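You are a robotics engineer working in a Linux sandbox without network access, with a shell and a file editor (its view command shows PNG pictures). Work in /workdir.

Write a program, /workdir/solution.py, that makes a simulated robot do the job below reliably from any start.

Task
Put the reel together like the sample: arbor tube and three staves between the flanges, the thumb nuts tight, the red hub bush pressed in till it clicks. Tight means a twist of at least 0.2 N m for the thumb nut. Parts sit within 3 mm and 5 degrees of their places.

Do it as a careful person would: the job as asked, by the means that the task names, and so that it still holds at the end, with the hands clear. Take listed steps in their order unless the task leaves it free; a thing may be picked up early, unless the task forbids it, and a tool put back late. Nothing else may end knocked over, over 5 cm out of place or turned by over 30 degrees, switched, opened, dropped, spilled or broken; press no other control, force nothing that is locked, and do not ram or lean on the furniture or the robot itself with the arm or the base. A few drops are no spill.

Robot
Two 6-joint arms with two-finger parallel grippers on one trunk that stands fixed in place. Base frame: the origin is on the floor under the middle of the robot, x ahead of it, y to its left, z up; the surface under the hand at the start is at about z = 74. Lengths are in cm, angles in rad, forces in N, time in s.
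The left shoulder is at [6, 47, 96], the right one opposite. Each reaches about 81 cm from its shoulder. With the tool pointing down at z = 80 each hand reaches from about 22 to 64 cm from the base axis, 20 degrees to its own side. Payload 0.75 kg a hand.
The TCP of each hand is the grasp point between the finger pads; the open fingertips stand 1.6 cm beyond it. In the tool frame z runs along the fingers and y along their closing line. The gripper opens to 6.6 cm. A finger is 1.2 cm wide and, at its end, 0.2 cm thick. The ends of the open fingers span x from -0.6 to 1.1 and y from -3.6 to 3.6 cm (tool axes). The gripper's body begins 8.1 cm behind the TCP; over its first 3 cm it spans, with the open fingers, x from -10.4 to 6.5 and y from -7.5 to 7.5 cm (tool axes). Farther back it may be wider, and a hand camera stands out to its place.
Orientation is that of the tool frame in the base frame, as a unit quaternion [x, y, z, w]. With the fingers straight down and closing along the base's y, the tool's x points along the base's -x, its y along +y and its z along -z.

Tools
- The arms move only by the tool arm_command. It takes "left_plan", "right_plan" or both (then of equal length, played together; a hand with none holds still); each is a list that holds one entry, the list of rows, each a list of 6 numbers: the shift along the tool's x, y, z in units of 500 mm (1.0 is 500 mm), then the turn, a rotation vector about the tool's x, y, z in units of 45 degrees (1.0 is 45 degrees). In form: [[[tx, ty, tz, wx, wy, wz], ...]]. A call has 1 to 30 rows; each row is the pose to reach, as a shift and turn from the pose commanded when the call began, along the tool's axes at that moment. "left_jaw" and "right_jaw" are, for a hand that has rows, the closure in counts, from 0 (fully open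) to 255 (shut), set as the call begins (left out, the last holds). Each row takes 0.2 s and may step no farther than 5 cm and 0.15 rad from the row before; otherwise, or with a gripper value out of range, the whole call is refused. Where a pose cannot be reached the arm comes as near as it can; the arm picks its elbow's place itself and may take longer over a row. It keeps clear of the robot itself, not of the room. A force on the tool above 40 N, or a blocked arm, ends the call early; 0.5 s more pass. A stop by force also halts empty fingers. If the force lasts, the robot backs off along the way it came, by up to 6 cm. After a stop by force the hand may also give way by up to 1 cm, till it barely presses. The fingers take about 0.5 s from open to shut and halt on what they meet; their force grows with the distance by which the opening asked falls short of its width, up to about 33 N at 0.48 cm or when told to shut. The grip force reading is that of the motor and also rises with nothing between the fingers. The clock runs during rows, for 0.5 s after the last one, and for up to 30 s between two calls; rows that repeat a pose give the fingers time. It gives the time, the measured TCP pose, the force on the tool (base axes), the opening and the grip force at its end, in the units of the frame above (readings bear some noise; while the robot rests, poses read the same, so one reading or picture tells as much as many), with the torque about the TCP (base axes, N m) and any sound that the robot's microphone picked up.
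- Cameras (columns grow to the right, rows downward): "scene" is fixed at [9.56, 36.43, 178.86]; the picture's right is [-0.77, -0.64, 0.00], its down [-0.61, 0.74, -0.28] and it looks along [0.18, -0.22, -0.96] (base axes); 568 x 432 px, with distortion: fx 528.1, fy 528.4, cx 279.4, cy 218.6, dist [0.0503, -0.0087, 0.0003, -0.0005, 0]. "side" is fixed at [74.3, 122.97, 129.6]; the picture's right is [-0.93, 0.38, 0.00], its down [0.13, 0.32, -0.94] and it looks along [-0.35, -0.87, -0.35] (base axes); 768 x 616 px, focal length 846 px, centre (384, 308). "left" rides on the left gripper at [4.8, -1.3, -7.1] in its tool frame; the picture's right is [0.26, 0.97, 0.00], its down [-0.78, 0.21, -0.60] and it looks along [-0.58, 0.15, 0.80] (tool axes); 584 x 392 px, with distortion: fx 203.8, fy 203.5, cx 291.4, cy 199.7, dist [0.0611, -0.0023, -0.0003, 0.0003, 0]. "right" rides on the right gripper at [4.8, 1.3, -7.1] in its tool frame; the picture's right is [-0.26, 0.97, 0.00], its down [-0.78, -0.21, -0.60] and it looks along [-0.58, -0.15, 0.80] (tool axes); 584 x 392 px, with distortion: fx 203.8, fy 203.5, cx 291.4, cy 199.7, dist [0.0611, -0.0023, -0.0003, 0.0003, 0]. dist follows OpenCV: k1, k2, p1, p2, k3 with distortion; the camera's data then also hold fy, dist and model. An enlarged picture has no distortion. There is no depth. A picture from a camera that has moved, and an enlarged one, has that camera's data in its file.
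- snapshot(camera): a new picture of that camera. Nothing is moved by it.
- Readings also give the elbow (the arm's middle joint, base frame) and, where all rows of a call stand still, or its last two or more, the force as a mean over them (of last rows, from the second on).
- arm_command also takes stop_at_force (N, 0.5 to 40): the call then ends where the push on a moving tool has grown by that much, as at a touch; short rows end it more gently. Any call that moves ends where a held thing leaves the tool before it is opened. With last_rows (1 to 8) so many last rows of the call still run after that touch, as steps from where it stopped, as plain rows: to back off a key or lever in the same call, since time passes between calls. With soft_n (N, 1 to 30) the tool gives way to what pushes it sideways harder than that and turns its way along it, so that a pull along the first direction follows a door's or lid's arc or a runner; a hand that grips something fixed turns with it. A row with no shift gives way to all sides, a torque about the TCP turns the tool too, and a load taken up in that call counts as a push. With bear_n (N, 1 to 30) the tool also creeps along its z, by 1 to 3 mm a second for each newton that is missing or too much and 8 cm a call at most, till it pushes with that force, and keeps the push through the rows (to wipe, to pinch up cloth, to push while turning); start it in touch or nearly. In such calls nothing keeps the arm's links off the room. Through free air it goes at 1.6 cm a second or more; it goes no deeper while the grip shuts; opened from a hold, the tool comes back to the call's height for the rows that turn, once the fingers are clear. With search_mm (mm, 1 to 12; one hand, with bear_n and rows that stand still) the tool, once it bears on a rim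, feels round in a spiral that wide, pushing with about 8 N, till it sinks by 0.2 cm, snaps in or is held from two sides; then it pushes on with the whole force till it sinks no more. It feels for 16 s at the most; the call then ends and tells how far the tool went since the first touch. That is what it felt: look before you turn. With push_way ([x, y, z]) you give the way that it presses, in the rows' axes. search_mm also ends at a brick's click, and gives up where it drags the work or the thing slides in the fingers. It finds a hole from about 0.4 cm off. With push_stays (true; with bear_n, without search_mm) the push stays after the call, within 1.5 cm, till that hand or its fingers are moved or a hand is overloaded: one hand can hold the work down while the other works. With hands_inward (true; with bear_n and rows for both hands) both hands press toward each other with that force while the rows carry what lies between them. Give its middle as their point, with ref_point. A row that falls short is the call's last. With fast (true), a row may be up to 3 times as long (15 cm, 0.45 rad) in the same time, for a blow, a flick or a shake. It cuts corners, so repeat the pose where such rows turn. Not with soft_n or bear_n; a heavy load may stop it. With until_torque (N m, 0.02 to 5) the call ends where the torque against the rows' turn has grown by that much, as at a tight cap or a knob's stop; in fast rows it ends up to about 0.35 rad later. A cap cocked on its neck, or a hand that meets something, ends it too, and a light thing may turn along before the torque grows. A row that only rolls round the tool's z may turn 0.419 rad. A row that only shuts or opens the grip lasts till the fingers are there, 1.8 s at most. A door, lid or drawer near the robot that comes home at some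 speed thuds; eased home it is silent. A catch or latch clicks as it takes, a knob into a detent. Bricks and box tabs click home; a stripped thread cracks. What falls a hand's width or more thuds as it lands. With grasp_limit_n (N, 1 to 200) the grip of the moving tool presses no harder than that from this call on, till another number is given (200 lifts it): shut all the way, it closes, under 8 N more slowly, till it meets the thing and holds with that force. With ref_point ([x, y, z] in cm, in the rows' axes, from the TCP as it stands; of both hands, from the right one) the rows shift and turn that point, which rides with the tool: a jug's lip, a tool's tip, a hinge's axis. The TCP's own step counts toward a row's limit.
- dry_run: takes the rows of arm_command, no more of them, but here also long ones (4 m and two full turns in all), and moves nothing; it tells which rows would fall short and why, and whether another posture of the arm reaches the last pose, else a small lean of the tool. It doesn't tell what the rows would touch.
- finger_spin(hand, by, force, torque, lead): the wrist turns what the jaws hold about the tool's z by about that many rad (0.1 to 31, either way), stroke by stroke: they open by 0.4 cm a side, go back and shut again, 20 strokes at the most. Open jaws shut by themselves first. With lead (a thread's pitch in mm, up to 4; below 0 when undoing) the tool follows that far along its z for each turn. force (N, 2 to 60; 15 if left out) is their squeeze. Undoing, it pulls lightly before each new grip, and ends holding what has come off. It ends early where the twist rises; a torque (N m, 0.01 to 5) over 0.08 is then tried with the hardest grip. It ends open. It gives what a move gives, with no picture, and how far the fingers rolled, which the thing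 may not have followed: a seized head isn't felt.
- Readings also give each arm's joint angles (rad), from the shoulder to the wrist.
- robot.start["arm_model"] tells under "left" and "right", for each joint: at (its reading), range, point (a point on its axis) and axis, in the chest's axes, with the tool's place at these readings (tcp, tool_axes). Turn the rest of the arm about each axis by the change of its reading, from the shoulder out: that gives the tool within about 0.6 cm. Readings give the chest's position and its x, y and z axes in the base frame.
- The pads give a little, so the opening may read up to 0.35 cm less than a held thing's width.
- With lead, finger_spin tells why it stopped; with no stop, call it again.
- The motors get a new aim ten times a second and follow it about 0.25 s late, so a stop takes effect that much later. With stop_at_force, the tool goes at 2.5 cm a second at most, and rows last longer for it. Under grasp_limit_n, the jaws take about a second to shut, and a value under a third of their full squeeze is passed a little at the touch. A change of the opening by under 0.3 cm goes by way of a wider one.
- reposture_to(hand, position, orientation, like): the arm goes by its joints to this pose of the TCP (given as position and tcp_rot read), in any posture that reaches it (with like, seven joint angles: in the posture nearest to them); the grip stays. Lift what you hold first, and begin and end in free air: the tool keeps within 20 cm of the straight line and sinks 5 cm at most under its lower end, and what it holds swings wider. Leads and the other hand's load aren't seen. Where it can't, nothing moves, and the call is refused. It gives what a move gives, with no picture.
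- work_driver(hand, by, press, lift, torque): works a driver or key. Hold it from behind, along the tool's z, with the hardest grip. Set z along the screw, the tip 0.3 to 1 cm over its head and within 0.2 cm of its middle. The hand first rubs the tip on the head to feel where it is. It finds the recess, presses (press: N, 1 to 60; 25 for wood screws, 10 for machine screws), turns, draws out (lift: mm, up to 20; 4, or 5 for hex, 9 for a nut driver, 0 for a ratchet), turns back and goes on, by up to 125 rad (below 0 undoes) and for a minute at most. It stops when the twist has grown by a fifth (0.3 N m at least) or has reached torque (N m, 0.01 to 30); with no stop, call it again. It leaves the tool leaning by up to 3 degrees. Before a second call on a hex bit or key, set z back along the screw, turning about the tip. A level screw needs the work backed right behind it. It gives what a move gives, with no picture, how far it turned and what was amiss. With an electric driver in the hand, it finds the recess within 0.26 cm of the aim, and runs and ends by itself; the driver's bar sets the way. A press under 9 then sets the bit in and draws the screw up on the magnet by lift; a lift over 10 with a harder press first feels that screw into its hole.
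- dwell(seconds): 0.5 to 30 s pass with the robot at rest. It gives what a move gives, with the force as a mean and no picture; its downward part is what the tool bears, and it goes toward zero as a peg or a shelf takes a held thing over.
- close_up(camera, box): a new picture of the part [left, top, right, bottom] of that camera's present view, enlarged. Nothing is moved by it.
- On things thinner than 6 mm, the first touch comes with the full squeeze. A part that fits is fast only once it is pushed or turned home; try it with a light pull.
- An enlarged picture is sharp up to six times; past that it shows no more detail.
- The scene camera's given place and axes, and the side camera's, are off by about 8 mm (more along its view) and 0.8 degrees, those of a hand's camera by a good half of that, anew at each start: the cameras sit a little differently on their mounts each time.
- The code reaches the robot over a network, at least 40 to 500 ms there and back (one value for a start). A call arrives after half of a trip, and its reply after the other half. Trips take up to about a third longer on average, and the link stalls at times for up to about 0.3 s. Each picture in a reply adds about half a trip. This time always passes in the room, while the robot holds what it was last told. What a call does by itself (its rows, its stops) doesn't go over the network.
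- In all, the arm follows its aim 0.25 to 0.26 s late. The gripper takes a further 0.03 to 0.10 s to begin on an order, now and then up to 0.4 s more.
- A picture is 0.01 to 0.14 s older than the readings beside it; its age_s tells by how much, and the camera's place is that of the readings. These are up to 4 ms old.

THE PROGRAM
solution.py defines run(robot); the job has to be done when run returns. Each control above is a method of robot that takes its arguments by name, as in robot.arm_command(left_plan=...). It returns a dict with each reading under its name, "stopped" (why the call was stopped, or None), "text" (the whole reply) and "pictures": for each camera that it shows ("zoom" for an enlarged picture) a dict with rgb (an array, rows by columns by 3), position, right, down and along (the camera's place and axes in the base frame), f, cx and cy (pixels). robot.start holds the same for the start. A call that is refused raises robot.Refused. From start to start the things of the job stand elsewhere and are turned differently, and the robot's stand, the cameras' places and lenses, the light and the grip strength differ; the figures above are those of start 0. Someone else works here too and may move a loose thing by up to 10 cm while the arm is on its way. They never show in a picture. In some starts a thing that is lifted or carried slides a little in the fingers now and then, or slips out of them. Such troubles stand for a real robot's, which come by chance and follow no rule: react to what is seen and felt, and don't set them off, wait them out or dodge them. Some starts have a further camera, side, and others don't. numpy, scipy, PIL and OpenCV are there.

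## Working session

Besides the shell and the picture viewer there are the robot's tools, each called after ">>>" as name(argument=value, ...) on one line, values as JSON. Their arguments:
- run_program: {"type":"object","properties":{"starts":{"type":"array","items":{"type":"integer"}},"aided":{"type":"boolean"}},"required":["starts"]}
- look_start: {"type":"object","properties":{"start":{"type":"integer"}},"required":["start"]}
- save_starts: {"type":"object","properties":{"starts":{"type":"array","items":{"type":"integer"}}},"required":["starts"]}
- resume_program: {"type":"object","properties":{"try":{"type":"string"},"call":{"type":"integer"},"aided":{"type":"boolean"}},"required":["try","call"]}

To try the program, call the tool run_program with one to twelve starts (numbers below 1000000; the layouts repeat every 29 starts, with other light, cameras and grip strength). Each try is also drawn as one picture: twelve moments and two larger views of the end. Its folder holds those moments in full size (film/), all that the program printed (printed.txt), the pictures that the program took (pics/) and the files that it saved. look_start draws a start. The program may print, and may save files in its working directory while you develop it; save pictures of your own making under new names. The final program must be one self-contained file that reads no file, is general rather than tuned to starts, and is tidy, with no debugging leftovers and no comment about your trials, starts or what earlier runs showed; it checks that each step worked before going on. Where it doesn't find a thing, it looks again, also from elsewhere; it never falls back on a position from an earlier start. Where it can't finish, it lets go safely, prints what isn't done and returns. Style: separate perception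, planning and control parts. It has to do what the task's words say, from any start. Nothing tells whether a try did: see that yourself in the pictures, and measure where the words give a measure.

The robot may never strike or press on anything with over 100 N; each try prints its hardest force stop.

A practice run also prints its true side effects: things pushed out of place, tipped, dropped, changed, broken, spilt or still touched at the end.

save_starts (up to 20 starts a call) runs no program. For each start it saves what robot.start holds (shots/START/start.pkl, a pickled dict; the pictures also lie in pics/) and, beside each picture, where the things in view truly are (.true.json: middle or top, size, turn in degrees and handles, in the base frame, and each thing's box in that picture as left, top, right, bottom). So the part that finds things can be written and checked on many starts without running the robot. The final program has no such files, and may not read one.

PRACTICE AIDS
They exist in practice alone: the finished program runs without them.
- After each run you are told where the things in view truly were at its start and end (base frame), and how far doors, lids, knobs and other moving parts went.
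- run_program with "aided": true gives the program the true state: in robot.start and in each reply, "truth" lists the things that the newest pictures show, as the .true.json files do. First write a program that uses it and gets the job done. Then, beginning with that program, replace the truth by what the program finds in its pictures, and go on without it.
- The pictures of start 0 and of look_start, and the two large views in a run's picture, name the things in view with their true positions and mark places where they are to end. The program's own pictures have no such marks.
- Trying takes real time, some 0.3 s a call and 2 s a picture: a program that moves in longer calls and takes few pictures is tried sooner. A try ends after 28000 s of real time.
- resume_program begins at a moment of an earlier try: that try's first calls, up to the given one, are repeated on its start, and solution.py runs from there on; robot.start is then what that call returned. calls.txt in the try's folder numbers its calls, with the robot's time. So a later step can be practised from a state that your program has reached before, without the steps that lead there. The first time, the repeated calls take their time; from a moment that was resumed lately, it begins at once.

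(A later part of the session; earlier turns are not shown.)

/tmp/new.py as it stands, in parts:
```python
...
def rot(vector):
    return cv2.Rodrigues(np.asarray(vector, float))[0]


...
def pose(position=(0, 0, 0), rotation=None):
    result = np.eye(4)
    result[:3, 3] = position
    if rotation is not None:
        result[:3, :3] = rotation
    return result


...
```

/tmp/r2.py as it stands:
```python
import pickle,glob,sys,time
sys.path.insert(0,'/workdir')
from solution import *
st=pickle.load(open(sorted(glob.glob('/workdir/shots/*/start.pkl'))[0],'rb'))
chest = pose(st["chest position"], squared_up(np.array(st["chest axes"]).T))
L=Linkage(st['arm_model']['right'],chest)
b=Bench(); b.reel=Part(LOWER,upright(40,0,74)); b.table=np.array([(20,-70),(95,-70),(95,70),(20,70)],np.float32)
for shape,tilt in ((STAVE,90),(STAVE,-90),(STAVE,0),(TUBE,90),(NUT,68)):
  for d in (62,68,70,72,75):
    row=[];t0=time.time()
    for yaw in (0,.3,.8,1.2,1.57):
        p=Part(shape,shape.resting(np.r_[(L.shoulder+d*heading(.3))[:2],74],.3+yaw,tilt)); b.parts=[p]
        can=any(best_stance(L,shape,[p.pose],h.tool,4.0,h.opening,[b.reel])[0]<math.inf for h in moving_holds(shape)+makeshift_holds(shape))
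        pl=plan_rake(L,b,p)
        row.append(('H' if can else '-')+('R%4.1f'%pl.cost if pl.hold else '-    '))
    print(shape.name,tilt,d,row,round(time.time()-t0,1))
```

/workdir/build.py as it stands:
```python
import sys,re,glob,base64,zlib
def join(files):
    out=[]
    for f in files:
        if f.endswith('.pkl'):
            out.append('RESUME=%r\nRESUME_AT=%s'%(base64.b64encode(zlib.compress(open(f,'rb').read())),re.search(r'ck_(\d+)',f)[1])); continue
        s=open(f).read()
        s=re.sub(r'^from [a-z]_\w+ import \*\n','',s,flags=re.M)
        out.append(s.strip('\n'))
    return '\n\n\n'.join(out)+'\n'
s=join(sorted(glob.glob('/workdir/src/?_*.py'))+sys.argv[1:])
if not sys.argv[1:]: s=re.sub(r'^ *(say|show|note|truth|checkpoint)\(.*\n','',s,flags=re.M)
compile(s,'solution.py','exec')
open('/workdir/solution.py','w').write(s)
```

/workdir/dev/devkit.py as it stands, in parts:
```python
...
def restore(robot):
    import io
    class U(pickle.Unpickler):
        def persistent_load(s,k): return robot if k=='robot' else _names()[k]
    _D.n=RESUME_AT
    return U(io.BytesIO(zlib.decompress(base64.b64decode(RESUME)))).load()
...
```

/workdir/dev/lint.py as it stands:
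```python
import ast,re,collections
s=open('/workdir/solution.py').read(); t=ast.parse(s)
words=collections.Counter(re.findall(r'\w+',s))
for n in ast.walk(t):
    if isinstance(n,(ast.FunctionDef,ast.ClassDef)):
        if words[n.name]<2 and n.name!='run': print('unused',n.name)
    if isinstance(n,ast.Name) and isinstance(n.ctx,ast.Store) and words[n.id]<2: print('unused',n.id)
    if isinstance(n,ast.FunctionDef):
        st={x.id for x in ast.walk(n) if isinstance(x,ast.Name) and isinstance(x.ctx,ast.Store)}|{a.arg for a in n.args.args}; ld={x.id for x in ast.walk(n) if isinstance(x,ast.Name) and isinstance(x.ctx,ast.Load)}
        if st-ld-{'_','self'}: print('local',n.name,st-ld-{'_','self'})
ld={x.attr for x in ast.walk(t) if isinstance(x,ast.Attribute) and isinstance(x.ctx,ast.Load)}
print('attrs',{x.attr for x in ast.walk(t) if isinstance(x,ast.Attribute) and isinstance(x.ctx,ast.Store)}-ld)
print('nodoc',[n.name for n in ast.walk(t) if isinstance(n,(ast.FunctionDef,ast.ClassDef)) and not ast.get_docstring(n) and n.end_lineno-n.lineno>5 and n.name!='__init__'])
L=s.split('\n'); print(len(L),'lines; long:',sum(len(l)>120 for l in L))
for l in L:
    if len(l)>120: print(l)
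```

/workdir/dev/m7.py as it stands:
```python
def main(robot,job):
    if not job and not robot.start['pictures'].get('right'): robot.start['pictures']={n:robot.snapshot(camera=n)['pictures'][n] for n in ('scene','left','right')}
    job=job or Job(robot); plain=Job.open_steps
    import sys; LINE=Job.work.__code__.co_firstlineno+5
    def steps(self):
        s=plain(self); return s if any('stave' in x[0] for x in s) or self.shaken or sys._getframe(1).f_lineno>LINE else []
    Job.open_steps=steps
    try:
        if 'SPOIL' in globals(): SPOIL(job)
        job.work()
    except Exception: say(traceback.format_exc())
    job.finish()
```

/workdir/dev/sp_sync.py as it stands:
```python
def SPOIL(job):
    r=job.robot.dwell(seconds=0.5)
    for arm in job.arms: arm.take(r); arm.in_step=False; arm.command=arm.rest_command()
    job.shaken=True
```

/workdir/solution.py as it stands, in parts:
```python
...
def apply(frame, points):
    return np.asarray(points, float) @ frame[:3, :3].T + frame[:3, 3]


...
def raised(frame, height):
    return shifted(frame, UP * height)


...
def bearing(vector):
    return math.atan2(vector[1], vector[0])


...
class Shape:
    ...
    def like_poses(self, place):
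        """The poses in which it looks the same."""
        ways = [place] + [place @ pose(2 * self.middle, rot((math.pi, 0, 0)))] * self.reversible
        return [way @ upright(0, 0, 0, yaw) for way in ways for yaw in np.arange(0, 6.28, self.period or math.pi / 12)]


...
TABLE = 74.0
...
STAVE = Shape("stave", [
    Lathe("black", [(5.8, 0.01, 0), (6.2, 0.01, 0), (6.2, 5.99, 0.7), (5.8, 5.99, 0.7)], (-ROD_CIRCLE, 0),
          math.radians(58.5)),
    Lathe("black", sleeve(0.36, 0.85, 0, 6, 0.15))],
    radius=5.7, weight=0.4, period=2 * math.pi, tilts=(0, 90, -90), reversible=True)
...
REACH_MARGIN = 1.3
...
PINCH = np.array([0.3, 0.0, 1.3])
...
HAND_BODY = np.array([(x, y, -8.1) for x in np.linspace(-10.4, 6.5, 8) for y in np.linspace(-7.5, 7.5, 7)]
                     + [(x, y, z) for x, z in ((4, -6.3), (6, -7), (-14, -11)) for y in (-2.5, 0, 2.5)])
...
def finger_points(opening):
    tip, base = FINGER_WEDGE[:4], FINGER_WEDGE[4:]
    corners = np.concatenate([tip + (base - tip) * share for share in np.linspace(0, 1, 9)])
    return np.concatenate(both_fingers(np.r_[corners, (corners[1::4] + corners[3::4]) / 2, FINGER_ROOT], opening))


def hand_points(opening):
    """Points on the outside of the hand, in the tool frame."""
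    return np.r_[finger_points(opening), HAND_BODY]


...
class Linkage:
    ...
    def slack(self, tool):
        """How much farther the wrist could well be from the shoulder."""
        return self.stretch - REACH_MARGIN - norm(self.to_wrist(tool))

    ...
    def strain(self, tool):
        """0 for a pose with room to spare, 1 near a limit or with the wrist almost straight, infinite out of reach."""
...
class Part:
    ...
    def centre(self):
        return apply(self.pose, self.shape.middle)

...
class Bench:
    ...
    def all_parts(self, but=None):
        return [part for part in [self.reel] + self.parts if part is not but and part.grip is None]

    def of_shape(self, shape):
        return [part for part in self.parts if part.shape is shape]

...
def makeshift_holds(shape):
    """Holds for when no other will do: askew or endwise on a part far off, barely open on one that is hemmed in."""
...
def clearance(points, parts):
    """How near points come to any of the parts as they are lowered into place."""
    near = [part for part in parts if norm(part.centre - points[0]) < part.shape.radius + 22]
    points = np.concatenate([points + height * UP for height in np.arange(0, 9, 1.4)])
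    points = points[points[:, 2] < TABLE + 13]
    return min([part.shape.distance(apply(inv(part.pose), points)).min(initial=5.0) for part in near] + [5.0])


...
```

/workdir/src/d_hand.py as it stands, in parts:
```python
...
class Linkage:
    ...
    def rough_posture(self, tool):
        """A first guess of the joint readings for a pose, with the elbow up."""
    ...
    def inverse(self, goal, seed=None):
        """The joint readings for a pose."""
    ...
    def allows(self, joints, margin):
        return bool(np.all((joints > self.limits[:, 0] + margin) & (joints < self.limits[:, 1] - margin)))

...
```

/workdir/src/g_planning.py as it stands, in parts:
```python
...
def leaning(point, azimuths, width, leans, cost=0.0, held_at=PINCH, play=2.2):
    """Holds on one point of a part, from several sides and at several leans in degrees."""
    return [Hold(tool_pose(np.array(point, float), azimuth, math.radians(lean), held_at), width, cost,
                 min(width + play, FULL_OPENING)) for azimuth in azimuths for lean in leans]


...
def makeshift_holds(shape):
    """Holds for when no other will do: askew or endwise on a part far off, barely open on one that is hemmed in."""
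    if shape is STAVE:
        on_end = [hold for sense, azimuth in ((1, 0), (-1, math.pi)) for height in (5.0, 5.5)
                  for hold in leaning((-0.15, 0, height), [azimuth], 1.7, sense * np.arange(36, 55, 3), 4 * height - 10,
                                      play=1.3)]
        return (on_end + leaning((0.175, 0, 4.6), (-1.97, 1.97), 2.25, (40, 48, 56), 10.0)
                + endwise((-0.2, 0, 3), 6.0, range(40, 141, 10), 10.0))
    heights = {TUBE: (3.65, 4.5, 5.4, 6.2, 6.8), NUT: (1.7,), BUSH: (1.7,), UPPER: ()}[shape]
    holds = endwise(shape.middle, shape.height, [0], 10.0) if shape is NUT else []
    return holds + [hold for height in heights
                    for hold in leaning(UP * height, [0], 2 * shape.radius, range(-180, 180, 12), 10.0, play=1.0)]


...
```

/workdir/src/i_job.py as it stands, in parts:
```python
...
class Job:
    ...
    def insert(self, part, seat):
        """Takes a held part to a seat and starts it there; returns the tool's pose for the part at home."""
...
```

```bash
cd /workdir && sed -n 110,225p src/i_job.py; grep -n "def tool_pose" -A8 src/*.py; grep -n "def measure_grip\|def in_hand\|def grip" -A32 src/f_sight.py | head -80
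```

```text
    def observe(self, arm, part, doubt=2.0):
        camera = self.cameras[arm]
        if part is self.bench.reel:
            self.bench.view_reel(camera.shoot(), doubt=doubt)
        else:
            self.bench.refresh(camera.shoot(), part, doubt)

    def approach(self, arm, part, hold, height):
        """Brings the hand to a height over a hold and has a close look at the part."""
        self.use(arm)
        arm.linkage.tried.append(part.pose @ hold.tool)
        arm.travel(raised(part.pose @ hold.tool, height), opening=hold.opening)
        self.observe(arm, part)
        if not part.standing and stance_cost(arm.linkage, part.pose @ hold.tool, 0.0, hold.opening, []) == math.inf:
            raise Misjudged(f"the hold does not suit the {part.shape.name} as it lies")

    def grasp(self, arm, part, hold):
        """Closes the fingers on a part, after two looks at it on the way."""
        top = apply(part.pose, part.shape.hull)[:, 2].max()
        hover = max(top - apply(part.pose @ hold.tool, PINCH)[2], 0.8) + 2.0
        self.approach(arm, part, hold, hover)
        arm.home_in(raised(part.pose @ hold.tool, hover - 0.7), (hold.opening - hold.width) / 7)
        arm.glide(part.pose @ hold.tool, 0.8)
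        if norm(arm.miss(part.pose @ hold.tool, PINCH)) > 1.5:
            raise Trouble(f"the hand does not get to the {part.shape.name}")
        self.observe(arm, part, 0.7)
        arm.home_in(part.pose @ hold.tool, 0.08)
        say("grasp miss", arm.miss(part.pose @ hold.tool, PINCH).round(2))
        arm.set_opening(0)
        say("width", arm.opening, hold.width, arm.reading("grip_force"))
        if not -0.7 < arm.opening - hold.width < 0.3 or arm.opening < 0.15:
            raise Trouble(f"the fingers missed the {part.shape.name}")
        arm.linkage.tried.clear()

    def pick(self, arm, part, hold):
        self.grasp(arm, part, hold)
        grip = inv(arm.tool) @ part.pose
        part.grip = shifted(grip, [0, -apply(grip @ hold.tool, PINCH)[1], 0])
        part.hand, part.source, arm.held = arm, part.pose, part
        arm.glide(raised(arm.tool, 3), 1.0)

    def release(self, arm, play):
        """Takes the push off, opens the fingers a little and draws them up."""
        part, arm.held = arm.held, None
        if part:
            part.pose, part.grip = arm.tool @ part.grip, None
        arm.press(0)
        arm.set_opening(arm.opening + play)
        arm.glide(raised(arm.tool, 4.5), 0.8)

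    def put_down(self, part, place):
        """Sets a held part down in a pose and lets go."""
        arm = part.hand
        arm.travel(raised(place @ inv(part.grip), 2.0))
        view_grip(self.cameras[arm].shoot(), part, 0.3)
        arm.glide(raised(place @ inv(part.grip), -0.1), 0.4, free=False)
        self.release(arm, 1.4)
        part.pose = place

    def carry_aside(self, part, reel_goal):
        """Picks a loose part up and puts it where it is handier; tells whether there was a way to."""
        user = self.arm_for(part.shape)
        for arm in (user, self.other(user)):
            plan = plan_move(self.bench, part, arm.linkage, user.linkage, reel_goal)
            if plan.hold:
                say("move", part.shape.name, round(tilt_of(part.pose), 2), round(tilt_of(plan.place), 2), plan.place[:3, 3].round(), plan.hold.width)
                self.pick(arm, part, plan.hold)
                self.put_down(part, plan.place)
                self.observe(arm, part)
                return True
        return False

    def rake_in(self, part):
        """Draws a far part nearer with the fingertips and finds it anew; tells whether there was a way to."""
        arm = min(self.arms, key=lambda arm: norm(part.centre - arm.linkage.shoulder))
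        hold, place, _ = plan_rake(arm.linkage, self.bench, part)
        if hold:
            say("rake", part.shape.name, part.centre.round(1), round(tilt_of(part.pose), 2), apply(part.pose @ hold.tool, TIP_CORNER).round(1))
            self.approach(arm, part, hold, 3.0)
            hook = part.pose @ hold.tool
            arm.home_in(raised(hook, 1.5), 0.15, TIP_CORNER)
            arm.glide(hook, 0.4, free=False)
            say("on", arm.miss(hook, TIP_CORNER).round(2), arm.reading("wrist_force"))
            end = np.r_[apply(place @ hold.tool, TIP_CORNER)[:2], apply(hook, TIP_CORNER)[2]]
            lean = min(-math.asin(hook[2, 0]), 0.6)
            arm.glide(tool_pose(end, azimuth_of(hook), lean, TIP_CORNER), 0.6, free=False, push=1.0)
            say("raked", (end - apply(arm.tool, TIP_CORNER)).round(2), arm.reading("wrist_force"))
            self.release(arm, 0.0)
            self.take_stock()
        return bool(hold)

    def set_aside(self, part, reel_goal):
        """Moves a loose part to where it is handier; if it is hemmed in, moves a neighbour or the reel instead."""
        if self.carry_aside(part, reel_goal) or self.rake_in(part):
            return
        near = [other for other in self.bench.parts if other.loose and 0 < norm(other.centre - part.centre) < 14]
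        for other in sorted(near, key=lambda other: norm(other.centre - part.centre)):
            if self.carry_aside(other, reel_goal):
                return
        retreat = plan_retreat(self.bench, part)
        if retreat is not None:
            self.drag_reel(retreat)
        raise Trouble(f"the {part.shape.name} cannot be reached")

    def drag_reel(self, goal):
        """Slides the reel over the table to a goal, or half the way there."""
        bench = self.bench
        for arm, share in itertools.product(self.arms, (1.0, 0.5)):
            shift = share * (goal[:3, 3] - bench.reel.pose[:3, 3]) * [1, 1, 0]
            cost, hold = plan_drag(arm.linkage, bench, shift)
            if cost < math.inf:
                self.grasp(arm, bench.reel, hold)
                grip = inv(arm.tool) @ bench.reel.pose
                arm.glide(shifted(arm.tool, shift), 0.7, free=False)
                bench.move_reel(arm.tool @ grip)
src/d_hand.py:63:def tool_pose(point, azimuth, lean=0.0, held_at=PINCH):
src/d_hand.py-64-    """The tool over a point, with its camera facing the azimuth and its fingers leaning that way."""
src/d_hand.py-65-    turn = rot(UP * azimuth) @ rot((0, -lean, 0)) @ POINTING_DOWN
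src/d_hand.py-66-    return pose(point - turn @ held_at, turn)
src/d_hand.py-67-
src/d_hand.py-68-
src/d_hand.py-69-def azimuth_of(tool):
src/d_hand.py-70-    return bearing(np.cross(tool[:3, 1], UP))
src/d_hand.py-71-
```

```bash
cd /workdir && cat > /tmp/e.py <<'E'
import sys; sys.path.insert(0,'/workdir')
p='src/g_planning.py'; s=open(p).read()
old=s[s.index("        on_end = [hold for sense"):s.index("        return (on_end +")]
new='''        on_end = []
        for height, skew in itertools.product((5.0, 5.5), (0, -0.2, 0.2)):
            end, cost = pose((-0.15, 0, height), rot((skew, 0, 0))), 4 * height - 10 + 15 * abs(skew)
            on_end += [hold._replace(tool=end @ hold.tool) for sense, azimuth in ((1, 0), (-1, math.pi))
                       for hold in leaning(np.zeros(3), [azimuth], 1.7, sense * np.arange(36, 55, 3), cost, play=1.3)]
'''
open(p,'w').write(s.replace(old,new))
E
python /tmp/e.py && python build.py && python dev/lint.py; timeout 200 python /tmp/r2.py | head -15; python build.py dev/devkit.py dev/sp_sync.py dev/m7.py runs/063_start351/ck_256.pkl
```

```text
local hides {'eye'}
local hides {'eye'}
attrs set()
nodoc ['edges']
2389 lines; long: 0
stave 90 62 ['HR-2.1', 'HR-1.9', 'HR-2.0', 'HR-2.9', 'HR-3.0'] 3.2
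stave 90 68 ['HR 0.7', 'HR 1.2', 'HR-1.3', 'HR-2.9', 'HR-2.9'] 2.9
stave 90 70 ['H-    ', 'H-    ', 'HR-0.5', 'HR-2.5', 'HR-2.8'] 2.9
stave 90 72 ['H-    ', 'H-    ', '-R 1.1', '-R-1.1', 'HR-1.6'] 3.2
stave 90 75 ['H-    ', 'H-    ', '--    ', '-R 0.0', '-R 0.1'] 2.9
stave -90 62 ['-R-2.4', '-R-2.7', 'HR-2.1', 'HR-2.3', 'HR-2.5'] 3.4
stave -90 68 ['-R 0.7', '-R 0.8', '-R 1.7', 'HR 0.9', 'HR 0.5'] 3.5
stave -90 70 ['--    ', '--    ', '-R 4.1', 'HR 2.3', 'HR 2.3'] 2.9
stave -90 72 ['--    ', '--    ', '--    ', 'H-    ', 'H-    '] 2.5
stave -90 75 ['--    ', '--    ', '--    ', '--    ', '--    '] 2.4
stave 0 62 ['HR-3.1', 'HR-3.0', 'HR-2.7', 'HR-2.4', 'HR-1.7'] 2.7
stave 0 68 ['HR-0.4', 'HR-0.3', 'HR-0.0', 'HR 0.3', 'HR-0.8'] 2.9
stave 0 70 ['HR 0.3', 'HR 0.4', 'H-    ', 'H-    ', 'HR 1.1'] 2.6
stave 0 72 ['H-    ', 'H-    ', 'H-    ', 'H-    ', 'H-    '] 2.4
stave 0 75 ['H-    ', 'H-    ', 'H-    ', 'H-    ', '--    '] 2.3
```

>>> resume_program(try="060_start351", call=246)

```text
start 351: the program ran to its end; ended at 637 s after 122 calls; force stops 0; side effects: none; picture: runs/068_start351/film.png
truly, at the start (base frame, cm): lower reel flange middle [53.5, 1.4, 78.6], turned -104.0 degrees; arbor tube middle [45.8, -16.2, 77.6], turned -71.0 degrees; upper reel flange middle [49.5, 32.7, 75.3], turned -83.0 degrees; barrel stave middle [66.8, -18.3, 77.0], turned -92.0 degrees; barrel stave middle [50.9, -24.5, 77.0], turned -116.0 degrees; barrel stave middle [46.4, -32.2, 77.0], turned -95.0 degrees; hub bush middle [37.0, 8.9, 75.2], turned -90.0 degrees; thumb nut middle [36.2, -9.9, 75.2], turned 173.0 degrees; thumb nut middle [39.2, -26.9, 75.2], turned -31.0 degrees; thumb nut middle [38.6, -37.7, 75.2], turned -139.0 degrees
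truly, at the end (base frame, cm): lower reel flange middle [43.2, -9.4, 78.6], turned -109.0 degrees; arbor tube middle [43.2, -9.4, 78.1], turned -91.0 degrees; upper reel flange middle [49.5, 32.7, 75.3], turned -83.0 degrees; barrel stave middle [73.7, -14.8, 75.6], turned 132.0 degrees; barrel stave middle [39.8, -12.4, 77.9], turned -139.0 degrees; barrel stave middle [47.5, -10.9, 77.9], turned -19.0 degrees; hub bush middle [37.0, 8.9, 75.2], turned -90.0 degrees; thumb nut middle [47.8, -47.3, 75.3], turned 30.0 degrees; thumb nut middle [39.2, -26.9, 75.2], turned -31.0 degrees; thumb nut middle [38.6, -37.7, 75.2], turned -139.0 degrees
```

```bash
cd /workdir && ./L runs/068_start351 | tail -70 | cut -c1-220
```

```text
[322] find thumb nut [ 39. -27. 75.] 0.83 0.0
[323] find thumb nut [ 39. -38. 75.] 0.83 0.0
[323] STOCK [('ange', 43.4, -9.5, 75.0, 0.0), ('tave', 48.1, -11.1, 78.6, 0.01), ('ange', 49.3, 33.1, 74.4, 0.0), ('bush', 36.9, 9.0, 75.2, 0.0), ('tave', 74.1, -14.5, 75
[323] TROUBLE the stave cannot be reached
[324] CHECKPOINT 7 True
[326] v25 reel 0.93 [ 0.026 -0.005 0.105 0. 0.002 -0.001] [0.98, 0.94, 0.9, 0.84]
[327] v26 reel 0.91 [ 0.024 0.012 0.18 0.002 0.001 -0.001] [0.94, 0.89, 0.89, 0.85]
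[328] v27 reel 0.93 [0.035 0.014 0.164 0.001 0.003 0.002] [0.98, 0.87, 0.86]
[328] v28 seat stave 0.88 [-0.056 -0.048 0.184 -0.005 -0.01 -0.002] gain 0.23
[329] find upper flange [50. 32. 75.] 0.93 0.0
[330] find hub bush [36. 9. 75.] 0.93 0.0
[331] find stave [ 74. -15. 77.] 0.94 1.57
[332] find thumb nut [ 49. -48. 75.] 0.83 1.57
[333] find thumb nut [ 39. -27. 75.] 0.84 0.0
[334] find thumb nut [ 39. -38. 75.] 0.83 0.0
[334] STOCK [('ange', 43.4, -9.5, 75.0, 0.0), ('tave', 48.1, -11.1, 78.6, 0.01), ('ange', 49.3, 33.1, 74.4, 0.0), ('bush', 36.9, 9.0, 75.2, 0.0), ('tave', 74.1, -14.5, 75
[334] TROUBLE the stave cannot be reached
[335] CHECKPOINT 7 True
[337] v29 reel 0.93 [ 0.026 -0.005 0.106 0. 0.002 -0.001] [0.98, 0.92, 0.9, 0.83]
[338] v30 reel 0.91 [ 0.024 0.012 0.179 0.001 0.001 -0.001] [0.94, 0.89, 0.9, 0.85]
[339] v31 reel 0.93 [0.035 0.013 0.163 0. 0.003 0.002] [0.98, 0.88, 0.86]
[339] v32 seat stave 0.88 [-0.055 -0.046 0.181 -0.005 -0.01 -0.001] gain 0.23
[340] find upper flange [50. 32. 75.] 0.93 0.0
[341] find hub bush [36. 9. 75.] 0.93 0.0
[342] find stave [ 74. -15. 77.] 0.94 1.57
[343] find thumb nut [ 49. -48. 75.] 0.83 1.57
[344] find thumb nut [ 39. -27. 75.] 0.84 0.0
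[345] find thumb nut [ 39. -38. 75.] 0.84 0.0
[345] STOCK [('ange', 43.4, -9.5, 75.0, 0.0), ('tave', 48.1, -11.1, 78.6, 0.01), ('ange', 49.3, 33.1, 74.4, 0.0), ('bush', 36.9, 9.0, 75.2, 0.0), ('tave', 74.1, -14.5, 75
[345] TROUBLE the stave cannot be reached
[346] CHECKPOINT 7 True
[348] v33 reel 0.93 [ 0.027 -0.004 0.108 0. 0.002 -0.001] [0.98, 0.95, 0.9, 0.83]
[349] v34 reel 0.91 [ 0.024 0.012 0.18 0.002 0.001 -0. ] [0.94, 0.88, 0.9, 0.85]
[350] v35 reel 0.93 [0.036 0.014 0.165 0.001 0.003 0.002] [0.98, 0.87, 0.86]
[350] v36 seat stave 0.88 [-0.055 -0.047 0.183 -0.005 -0.01 -0.001] gain 0.23
[351] find upper flange [50. 32. 75.] 0.93 0.0
[352] find hub bush [36. 9. 75.] 0.93 0.0
[353] find stave [ 74. -15. 77.] 0.94 1.57
[354] find thumb nut [ 49. -48. 75.] 0.83 1.57
[355] find thumb nut [ 39. -27. 75.] 0.84 0.0
[356] find thumb nut [ 39. -38. 75.] 0.82 0.0
[356] STOCK [('ange', 43.4, -9.5, 75.0, 0.0), ('tave', 48.1, -11.1, 78.6, 0.01), ('ange', 49.3, 33.1, 74.4, 0.0), ('bush', 36.9, 9.0, 75.2, 0.0), ('tave', 74.1, -14.5, 75
[356] TROUBLE the stave cannot be reached
[357] CHECKPOINT 7 True
[359] v37 reel 0.93 [ 0.026 -0.005 0.107 0. 0.002 -0.001] [0.98, 0.92, 0.9, 0.84]
[360] v38 reel 0.91 [ 0.024 0.012 0.18 0.002 0.001 -0. ] [0.94, 0.89, 0.9, 0.85]
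[361] v39 reel 0.93 [0.035 0.013 0.164 0.001 0.003 0.002] [0.98, 0.87, 0.86]
[361] v40 seat stave 0.88 [-0.056 -0.048 0.184 -0.005 -0.01 -0.002] gain 0.23
[362] find upper flange [50. 32. 75.] 0.93 0.0
[363] find hub bush [36. 9. 75.] 0.93 0.0
[364] find stave [ 74. -15. 77.] 0.93 1.57
[365] find thumb nut [ 49. -48. 75.] 0.83 1.57
[366] find thumb nut [ 39. -27. 75.] 0.84 0.0
[367] find thumb nut [ 39. -38. 75.] 0.84 0.0
[367] STOCK [('ange', 43.4, -9.5, 75.0, 0.0), ('tave', 48.1, -11.1, 78.6, 0.01), ('ange', 49.3, 33.1, 74.4, 0.0), ('bush', 36.9, 9.0, 75.2, 0.0), ('tave', 74.1, -14.5, 75
[367] TROUBLE the stave cannot be reached
[368] CHECKPOINT 7 True
[370] v41 reel 0.93 [ 0.027 -0.005 0.109 0. 0.002 -0.001] [0.98, 0.92, 0.89, 0.84]
[371] v42 reel 0.91 [ 0.023 0.012 0.179 0.002 0.001 -0.001] [0.94, 0.89, 0.89, 0.85]
[372] v43 reel 0.93 [0.035 0.013 0.163 0. 0.003 0.001] [0.97, 0.87, 0.86]
[372] v44 seat stave 0.88 [-0.056 -0.046 0.182 -0.005 -0.01 -0.001] gain 0.22
[373] find upper flange [50. 32. 75.] 0.93 0.0
[374] find hub bush [36. 9. 75.] 0.93 0.0
[375] find stave [ 74. -15. 77.] 0.93 1.57
[376] find thumb nut [ 49. -48. 75.] 0.83 1.57
[377] find thumb nut [ 39. -27. 75.] 0.84 0.0
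[378] find thumb nut [ 39. -38. 75.] 0.82 0.0
[378] STOCK [('ange', 43.4, -9.5, 75.0, 0.0), ('tave', 48.1, -11.1, 78.6, 0.01), ('ange', 49.3, 33.1, 74.4, 0.0), ('bush', 36.9, 9.0, 75.2, 0.0), ('tave', 74.1, -14.5, 75
[378] TROUBLE the stave cannot be reached
[378] RESULT ['fit the stave', 'fasten the stave', 'fit the upper flange', 'fit the thumb nut', 'fit the thumb nut', 'fit the thumb nut', 'fit the hub bush']
```

```bash
cd /workdir && ls runs/068_start351/*.pkl | head -3; cat dev/devkit.py | head -80; grep -n "def slack" -A22 src/*.py; grep -n "def strain" -A12 src/*.py
```

```text
runs/068_start351/ck_258.pkl
runs/068_start351/ck_269.pkl
runs/068_start351/ck_280.pkl
import pickle, base64, zlib, traceback
np.set_printoptions(precision=3,suppress=True,linewidth=200)
class _D: n=0; k=0; log=[]; notes=[]; last=None; truth=None
def say(*a):
    _D.log.append('[%d] '%_D.n+' '.join(str(x) for x in a))
def note(kind,**k): _D.notes.append((kind,_D.n,k))
def show(picture,sightings,text=''):
    sc=2
    im=cv2.resize(picture.rgb[...,::-1],None,fx=sc,fy=sc,interpolation=cv2.INTER_CUBIC)
    for s in sightings:
        if s.picture is picture and len(s.edges):
            px,_=s.outline(s.in_camera())
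            ok=np.abs(s.miss)<1.3*s.tolerance() if len(s.miss)==len(px) else None
            for i,p in enumerate(px):
                if abs(p).max()<3000: cv2.circle(im,tuple((((p+0.5)*sc-0.5)*8).round().astype(int).tolist()),10,(255,255,0) if ok is None else (0,255,0) if ok[i] else (255,0,255),-1,cv2.LINE_AA,3)
    _D.k+=1; cv2.putText(im,'%d %s'%(_D.k,text[:40]),(4,24),0,0.9,(0,0,255),2)
    cv2.imwrite('v%03d.jpg'%_D.k,im); say('v%d'%_D.k,text)
    note('pic',k=_D.k,png=cv2.imencode('.png',picture.rgb)[1],pose=picture.pose,f=picture.f,centre=picture.centre,covered=np.packbits(picture.covered),text=text,
         things=[(getattr(s.shape,'name','fingers'),chained(s.place),np.linalg.multi_dot([np.eye(4),np.eye(4)]+[l.guess for l in s.place]),s.used) for s in sightings])
class Spy:
    def __init__(s,r): s.r=r; s.start=r.start; s.Refused=r.Refused
    def __getstate__(s): return {}
    def __getattr__(s,name):
        if name.startswith('_') or name=='r': raise AttributeError(name)
        def call(**k):
            _D.n+=1; r=getattr(s.r,name)(**k); _D.last=r
            if r.get('truth'): _D.truth=r['truth']
            if r.get('stopped'): say('STOP',name,r['stopped'])
            ex={a:b for a,b in r.items() if not a.startswith(('left_','right_','chest','pictures','text','truth','time_s','stopped','stops so','left joints','right joints'))}
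            if ex and name!='close_up': say('EXTRA',name,ex)
            return r
        return call
def truth(*names):
    if not _D.truth: return
    say('  TRUE',*['%s %s %s %s;'%(t['name'].split()[-1 if 'flange' not in t['name'] else 0],t['centre'],t['yaw'],t.get('tilt') or '') for t in _D.truth or [] if not names or any(n in t['name'] for n in names)])
_SH=dict(LOWER=LOWER,UPPER=UPPER,TUBE=TUBE,STAVE=STAVE,NUT=NUT,BUSH=BUSH)
def _names(): return {**_SH,**{k:v for k,v in globals().items() if isinstance(v,type) and v.__module__==Job.__module__}}
class _P(pickle.Pickler):
    def persistent_id(s,o):
        if isinstance(o,Spy): return 'robot'
        if isinstance(o,(Shape,type)):
            for k,v in _names().items():
                if v is o: return k
def checkpoint(job,name):
    for c in [job.scene,*job.cameras.values()]: c.first.rgb=c.first.tones=c.first.covered=None
    a=job.right; job.robot.dwell(seconds=0.5)
    with open('ck_%d.pkl'%_D.n,'wb') as f: _P(f).dump(job)
    say('CHECKPOINT',name)
def restore(robot):
    import io
    class U(pickle.Unpickler):
        def persistent_load(s,k): return robot if k=='robot' else _names()[k]
    _D.n=RESUME_AT
    return U(io.BytesIO(zlib.decompress(base64.b64decode(RESUME)))).load()
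def run(robot):
    robot=Spy(robot)
    try: main(robot, restore(robot) if 'RESUME' in globals() else None)
    except Exception: say(traceback.format_exc())
    open('log.txt','w').write('\n'.join(_D.log)+'\n'); pickle.dump(_D.notes,open('notes.pkl','wb'))
def print(*a): pass
src/d_hand.py:130:    def slack(self, tool):
src/d_hand.py-131-        """How much farther the wrist could well be from the shoulder."""
src/d_hand.py-132-        return self.stretch - REACH_MARGIN - norm(self.to_wrist(tool))
src/d_hand.py-133-
src/d_hand.py-134-    def drawn_in(self, tool):
src/d_hand.py-135-        """The pose, moved level toward the shoulder as far as is needed to reach it."""
src/d_hand.py-136-        wrist = self.to_wrist(tool)
src/d_hand.py-137-        allowed = math.sqrt((self.stretch - REACH_MARGIN + 0.4) ** 2 - wrist[2] ** 2)
src/d_hand.py-138-        return shifted(tool, -heading(bearing(wrist)) * max(norm(wrist[:2]) - allowed, 0))
src/d_hand.py-139-
src/d_hand.py-140-    def rough_posture(self, tool):
src/d_hand.py-141-        """A first guess of the joint readings for a pose, with the elbow up."""
src/d_hand.py-142-        wrist = self.to_wrist(tool)
src/d_hand.py-143-        waist = bearing(wrist)
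src/d_hand.py-144-        elbow = 2 * math.acos(min(norm(wrist) / self.stretch, 1)) + 0.2
src/d_hand.py-145-        shoulder = math.atan2(norm(wrist[:2]), wrist[2]) - elbow / 2
src/d_hand.py-146-        joints = np.array([np.sign(self.axes[0, 2]) * waist, shoulder, elbow, 0, 0, 0])
src/d_hand.py-147-        straight, _, axes = self.frames(joints)
src/d_hand.py-148-        senses = np.sign(np.diag(axes[3:] @ straight[:3, [2, 1, 2]]))
src/d_hand.py-149-        (_, _, x), (_, _, y), (u, v, z) = straight[:3, :3].T @ tool[:3, :3]
src/d_hand.py-150-        bend = senses[1]
src/d_hand.py-151-        joints[3:] = senses * (bearing((bend * x, bend * y)), bend * math.atan2(math.hypot(x, y), z),
src/d_hand.py-152-                               bearing((-bend * u, bend * v)))
src/d_hand.py:171:    def strain(self, tool):
src/d_hand.py-172-        """0 for a pose with room to spare, 1 near a limit or with the wrist almost straight, infinite out of reach."""
src/d_hand.py-173-        if self.slack(tool) < 0:
src/d_hand.py-174-            return math.inf
src/d_hand.py-175-        try:
src/d_hand.py-176-            joints = self.inverse(tool)
src/d_hand.py-177-        except Trouble:
src/d_hand.py-178-            return math.inf
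src/d_hand.py-179-        folded = norm(self.to_wrist(tool)) < 36 and abs(joints[5]) > 1.9
src/d_hand.py-180-        if folded or from_stand(shifted(self.forward(joints - self.offsets), -self.base)) < 0:
src/d_hand.py-181-            return math.inf
src/d_hand.py-182-        if self.allows(joints, 0.2) and joints[4] > 0.35:
src/d_hand.py-183-            return 0.0
```

```bash
cd /workdir && python build.py dev/devkit.py dev/m7.py runs/068_start351/ck_269.pkl && cat > /tmp/r3.py <<'E'
import sys; sys.path.insert(0,'/workdir')
import solution as S, builtins
from solution import *
print=builtins.print
job=restore(None); b=job.bench; L=job.right.linkage
p=[p for p in b.of_shape(STAVE) if p.loose][0]
print(p.pose.round(2), p.centre, L.shoulder, L.stretch, REACH_MARGIN, bearing(p.centre-L.shoulder), bearing(p.pose[:3,2]))
rows=[]
for h in makeshift_holds(STAVE):
  for like in STAVE.like_poses(p.pose):
    t=like@h.tool
    if t[2,2]>-0.45: continue
    low=min(apply(t, HAND_BODY)[:, 2].min() - 1.2, apply(t, finger_points(h.opening))[:, 2].min())-TABLE
    rows.append((round(min(L.slack(t),L.slack(raised(t,4))),2),round(L.slack(t),2),round(t[2,2],2),round(low,2),round(clearance(apply(t, hand_points(h.opening)), b.all_parts(p)),2),L.strain(t),h.cost,apply(t,PINCH).round(1)))
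for r in sorted(rows,key=lambda r:-r[0])[:24]: print(r)
print([(q.shape.name,q.centre.round(1)) for q in b.all_parts(p)])
E
python /tmp/r3.py
```

```text
[[ -0.12  -0.67   0.73  71.9 ]
 [  0.13   0.72   0.68 -16.57]
 [ -0.98   0.18   0.    75.27]
 [  0.     0.     0.     1.  ]] [ 74.096 -14.535  75.277] [  6.   -47.    96.01] 60.583762401079 1.3 0.44487672207734885 0.7463864008605848
(2.57, 2.57, np.float64(-0.61), np.float64(-3.86), np.float64(4.75), 1.0, 15.0, array([ 72.3, -16.3,  75.4]))
(2.25, 2.25, np.float64(-0.61), np.float64(-0.22), np.float64(5.0), inf, 15.0, array([ 72.3, -16.3,  75.4]))
(2.11, 2.11, np.float64(-0.61), np.float64(-3.86), np.float64(4.91), inf, 13.0, array([ 72.6, -15.9,  75.4]))
(1.97, 1.97, np.float64(-0.65), np.float64(-2.98), np.float64(4.81), inf, 15.0, array([ 72.3, -16.3,  75.4]))
(1.8, 1.8, np.float64(-0.61), np.float64(-0.22), np.float64(5.0), inf, 13.0, array([ 72.6, -15.9,  75.4]))
(1.63, 1.63, np.float64(-0.65), np.float64(0.36), np.float64(5.0), inf, 15.0, array([ 72.3, -16.3,  75.4]))
(1.51, 1.51, np.float64(-0.65), np.float64(-2.98), np.float64(4.96), inf, 13.0, array([ 72.6, -15.9,  75.4]))
(1.43, 1.43, np.float64(-0.58), np.float64(-4.53), np.float64(5.0), inf, 12.0, array([ 72.3, -16.3,  75.4]))
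(1.32, 1.32, np.float64(-0.68), np.float64(-2.25), np.float64(4.89), inf, 15.0, array([ 72.3, -16.3,  75.4]))
(1.17, 1.17, np.float64(-0.65), np.float64(0.36), np.float64(5.0), inf, 13.0, array([ 72.6, -15.9,  75.4]))
(1.15, 1.15, np.float64(-0.58), np.float64(-0.64), np.float64(5.0), inf, 12.0, array([ 72.3, -16.3,  75.4]))
(0.98, 0.98, np.float64(-0.58), np.float64(-4.52), np.float64(5.0), inf, 10.0, array([ 72.6, -15.9,  75.4]))
(0.95, 0.95, np.float64(-0.68), np.float64(0.57), np.float64(5.0), inf, 15.0, array([ 72.3, -16.3,  75.4]))
(0.89, 0.89, np.float64(-0.62), np.float64(-3.57), np.float64(5.0), inf, 12.0, array([ 72.3, -16.3,  75.4]))
(0.86, 0.86, np.float64(-0.68), np.float64(-2.25), np.float64(5.0), inf, 13.0, array([ 72.6, -15.9,  75.4]))
(0.7, 0.7, np.float64(-0.58), np.float64(-0.64), np.float64(5.0), inf, 10.0, array([ 72.6, -15.9,  75.4]))
(0.61, 0.61, np.float64(-0.72), np.float64(-1.52), np.float64(5.0), inf, 15.0, array([ 72.3, -16.3,  75.4]))
(0.58, 0.58, np.float64(-0.62), np.float64(-0.07), np.float64(5.0), inf, 12.0, array([ 72.3, -16.3,  75.4]))
(0.49, 0.49, np.float64(-0.68), np.float64(0.57), np.float64(5.0), inf, 13.0, array([ 72.6, -15.9,  75.4]))
(0.45, 0.45, np.float64(-0.62), np.float64(-3.57), np.float64(5.0), inf, 10.0, array([ 72.6, -15.9,  75.4]))
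(0.3, 0.3, np.float64(-0.66), np.float64(-2.78), np.float64(5.0), inf, 12.0, array([ 72.3, -16.3,  75.4]))
(0.21, 0.21, np.float64(-0.72), np.float64(0.58), np.float64(5.0), inf, 15.0, array([ 72.3, -16.3,  75.4]))
(0.15, 0.15, np.float64(-0.72), np.float64(-1.52), np.float64(5.0), inf, 13.0, array([ 72.6, -15.9,  75.4]))
(0.13, 0.13, np.float64(-0.62), np.float64(-0.06), np.float64(5.0), inf, 10.0, array([ 72.6, -15.9,  75.4]))
[('lower flange', array([43.4, -9.5, 75. ])), ('arbor tube', array([43.4, -9.5, 78.6])), ('stave', array([ 39.7, -12.8,  78.4])), ('upper flange', array([49.3, 33.1, 74.4])), ('hub bush', array([36.9,  9. , 75.2])), ('thumb nut', array([ 39.6, -27.1,  75.2])), ('thumb nut', array([ 39.1, -38. ,  75.2])), ('thumb nut', array([ 48.4, -47.5,  75.3])), ('stave', array([ 48.1, -11.1,  78.6]))]
```

```bash
cd /workdir && sed -n 152,194p src/d_hand.py && cat >> /tmp/r3.py <<'E'
print(L.limits if hasattr(L,'limits') else vars(L).keys())
for h in makeshift_holds(STAVE):
  for like in STAVE.like_poses(p.pose):
    t=like@h.tool
    low=min(apply(t, HAND_BODY)[:, 2].min() - 1.2, apply(t, finger_points(h.opening))[:, 2].min())-TABLE
    if t[2,2]<-0.45 and low>0 and L.slack(t)>0:
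        print(L.rough_posture(t).round(2), t[2,1].round(2))
        try: j=L.inverse(t); print('  inv',j.round(2),L.allows(j,0.2),L.allows(j,0.0))
        except Trouble as e: print('  ',e)
E
python /tmp/r3.py | tail -22
```

```text
                               bearing((-bend * u, bend * v)))
        return joints

    def inverse(self, goal, seed=None):
        """The joint readings for a pose."""
        joints = self.rough_posture(goal) if seed is None else seed.copy()
        for _ in range(40):
            tool, jacobian = self.jacobian(joints)
            step = np.linalg.solve(jacobian.T @ jacobian + 1e-6 * np.eye(6), jacobian.T @ gap(goal, tool))
            joints += step * min(1, 0.3 / max(np.abs(step).max(), 1e-9))
            if np.abs(step).max() < 1e-3:
                if self.allows(joints, 0.03):
                    return joints
                break
        raise Trouble("a pose is out of reach")

    def allows(self, joints, margin):
        return bool(np.all((joints > self.limits[:, 0] + margin) & (joints < self.limits[:, 1] - margin)))

    def strain(self, tool):
        """0 for a pose with room to spare, 1 near a limit or with the wrist almost straight, infinite out of reach."""
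        if self.slack(tool) < 0:
            return math.inf
        try:
            joints = self.inverse(tool)
        except Trouble:
            return math.inf
        folded = norm(self.to_wrist(tool)) < 36 and abs(joints[5]) > 1.9
        if folded or from_stand(shifted(self.forward(joints - self.offsets), -self.base)) < 0:
            return math.inf
        if self.allows(joints, 0.2) and joints[4] > 0.35:
            return 0.0
        if self.slack(tool) < 7 and self.allows(joints, [0.2, 0.06, 0.2, 0.2, 0.2, 0.2]) and joints[4] > 0.16:
            return 1.0
        return math.inf

    def burden(self, joints):
        """Rough torques on the joints in N m: from the arm's own weight, and from 1 N at the tool."""
        tool, points, axes = self.frames(joints)
        places = np.array([(points[1] + points[2]) / 2, points[2], points[3], points[4], points[5], tool[:3, 3]])
        levers = ((places[None] - points[:, None]) * np.cross(axes, UP)[:, None]).sum(2) / 100
        carried = np.arange(5) >= np.array([0, 0, 2, 4, 4, 5])[:, None]
        return (levers[:, :5] * carried) @ [4, 6, 4, 2, 7], levers[:, 5]
(0.45, 0.45, np.float64(-0.62), np.float64(-3.57), np.float64(5.0), inf, 10.0, array([ 72.6, -15.9,  75.4]))
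(0.3, 0.3, np.float64(-0.66), np.float64(-2.78), np.float64(5.0), inf, 12.0, array([ 72.3, -16.3,  75.4]))
(0.21, 0.21, np.float64(-0.72), np.float64(0.58), np.float64(5.0), inf, 15.0, array([ 72.3, -16.3,  75.4]))
(0.15, 0.15, np.float64(-0.72), np.float64(-1.52), np.float64(5.0), inf, 13.0, array([ 72.6, -15.9,  75.4]))
(0.13, 0.13, np.float64(-0.62), np.float64(-0.06), np.float64(5.0), inf, 10.0, array([ 72.6, -15.9,  75.4]))
[('lower flange', array([43.4, -9.5, 75. ])), ('arbor tube', array([43.4, -9.5, 78.6])), ('stave', array([ 39.7, -12.8,  78.4])), ('upper flange', array([49.3, 33.1, 74.4])), ('hub bush', array([36.9,  9. , 75.2])), ('thumb nut', array([ 39.6, -27.1,  75.2])), ('thumb nut', array([ 39.1, -38. ,  75.2])), ('thumb nut', array([ 48.4, -47.5,  75.3])), ('stave', array([ 48.1, -11.1,  78.6]))]
[[-3.054  3.054]
 [-1.815  1.222]
 [ 0.035  3.107]
 [-3.054  3.054]
 [-1.833  2.199]
 [-3.054  3.054]]
[ 0.36  1.3   0.77  0.93  0.32 -0.86] 0.18
   a pose is out of reach
[ 0.36  1.33  0.69  0.72  0.4  -0.65] 0.18
   a pose is out of reach
[ 0.36  1.28  0.82  1.    0.31 -0.94] 0.18
  inv [ 0.36  1.18  0.82  0.73  0.37 -0.65] False True
[ 0.36  1.3   0.75  0.77  0.38 -0.71] 0.18
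   a pose is out of reach
[ 0.36  1.34  0.65  0.61  0.48 -0.55] 0.18
   a pose is out of reach
```

```bash
cd /workdir && python build.py dev/devkit.py dev/sp_far.py dev/m7.py
```

```text
(no output)
```

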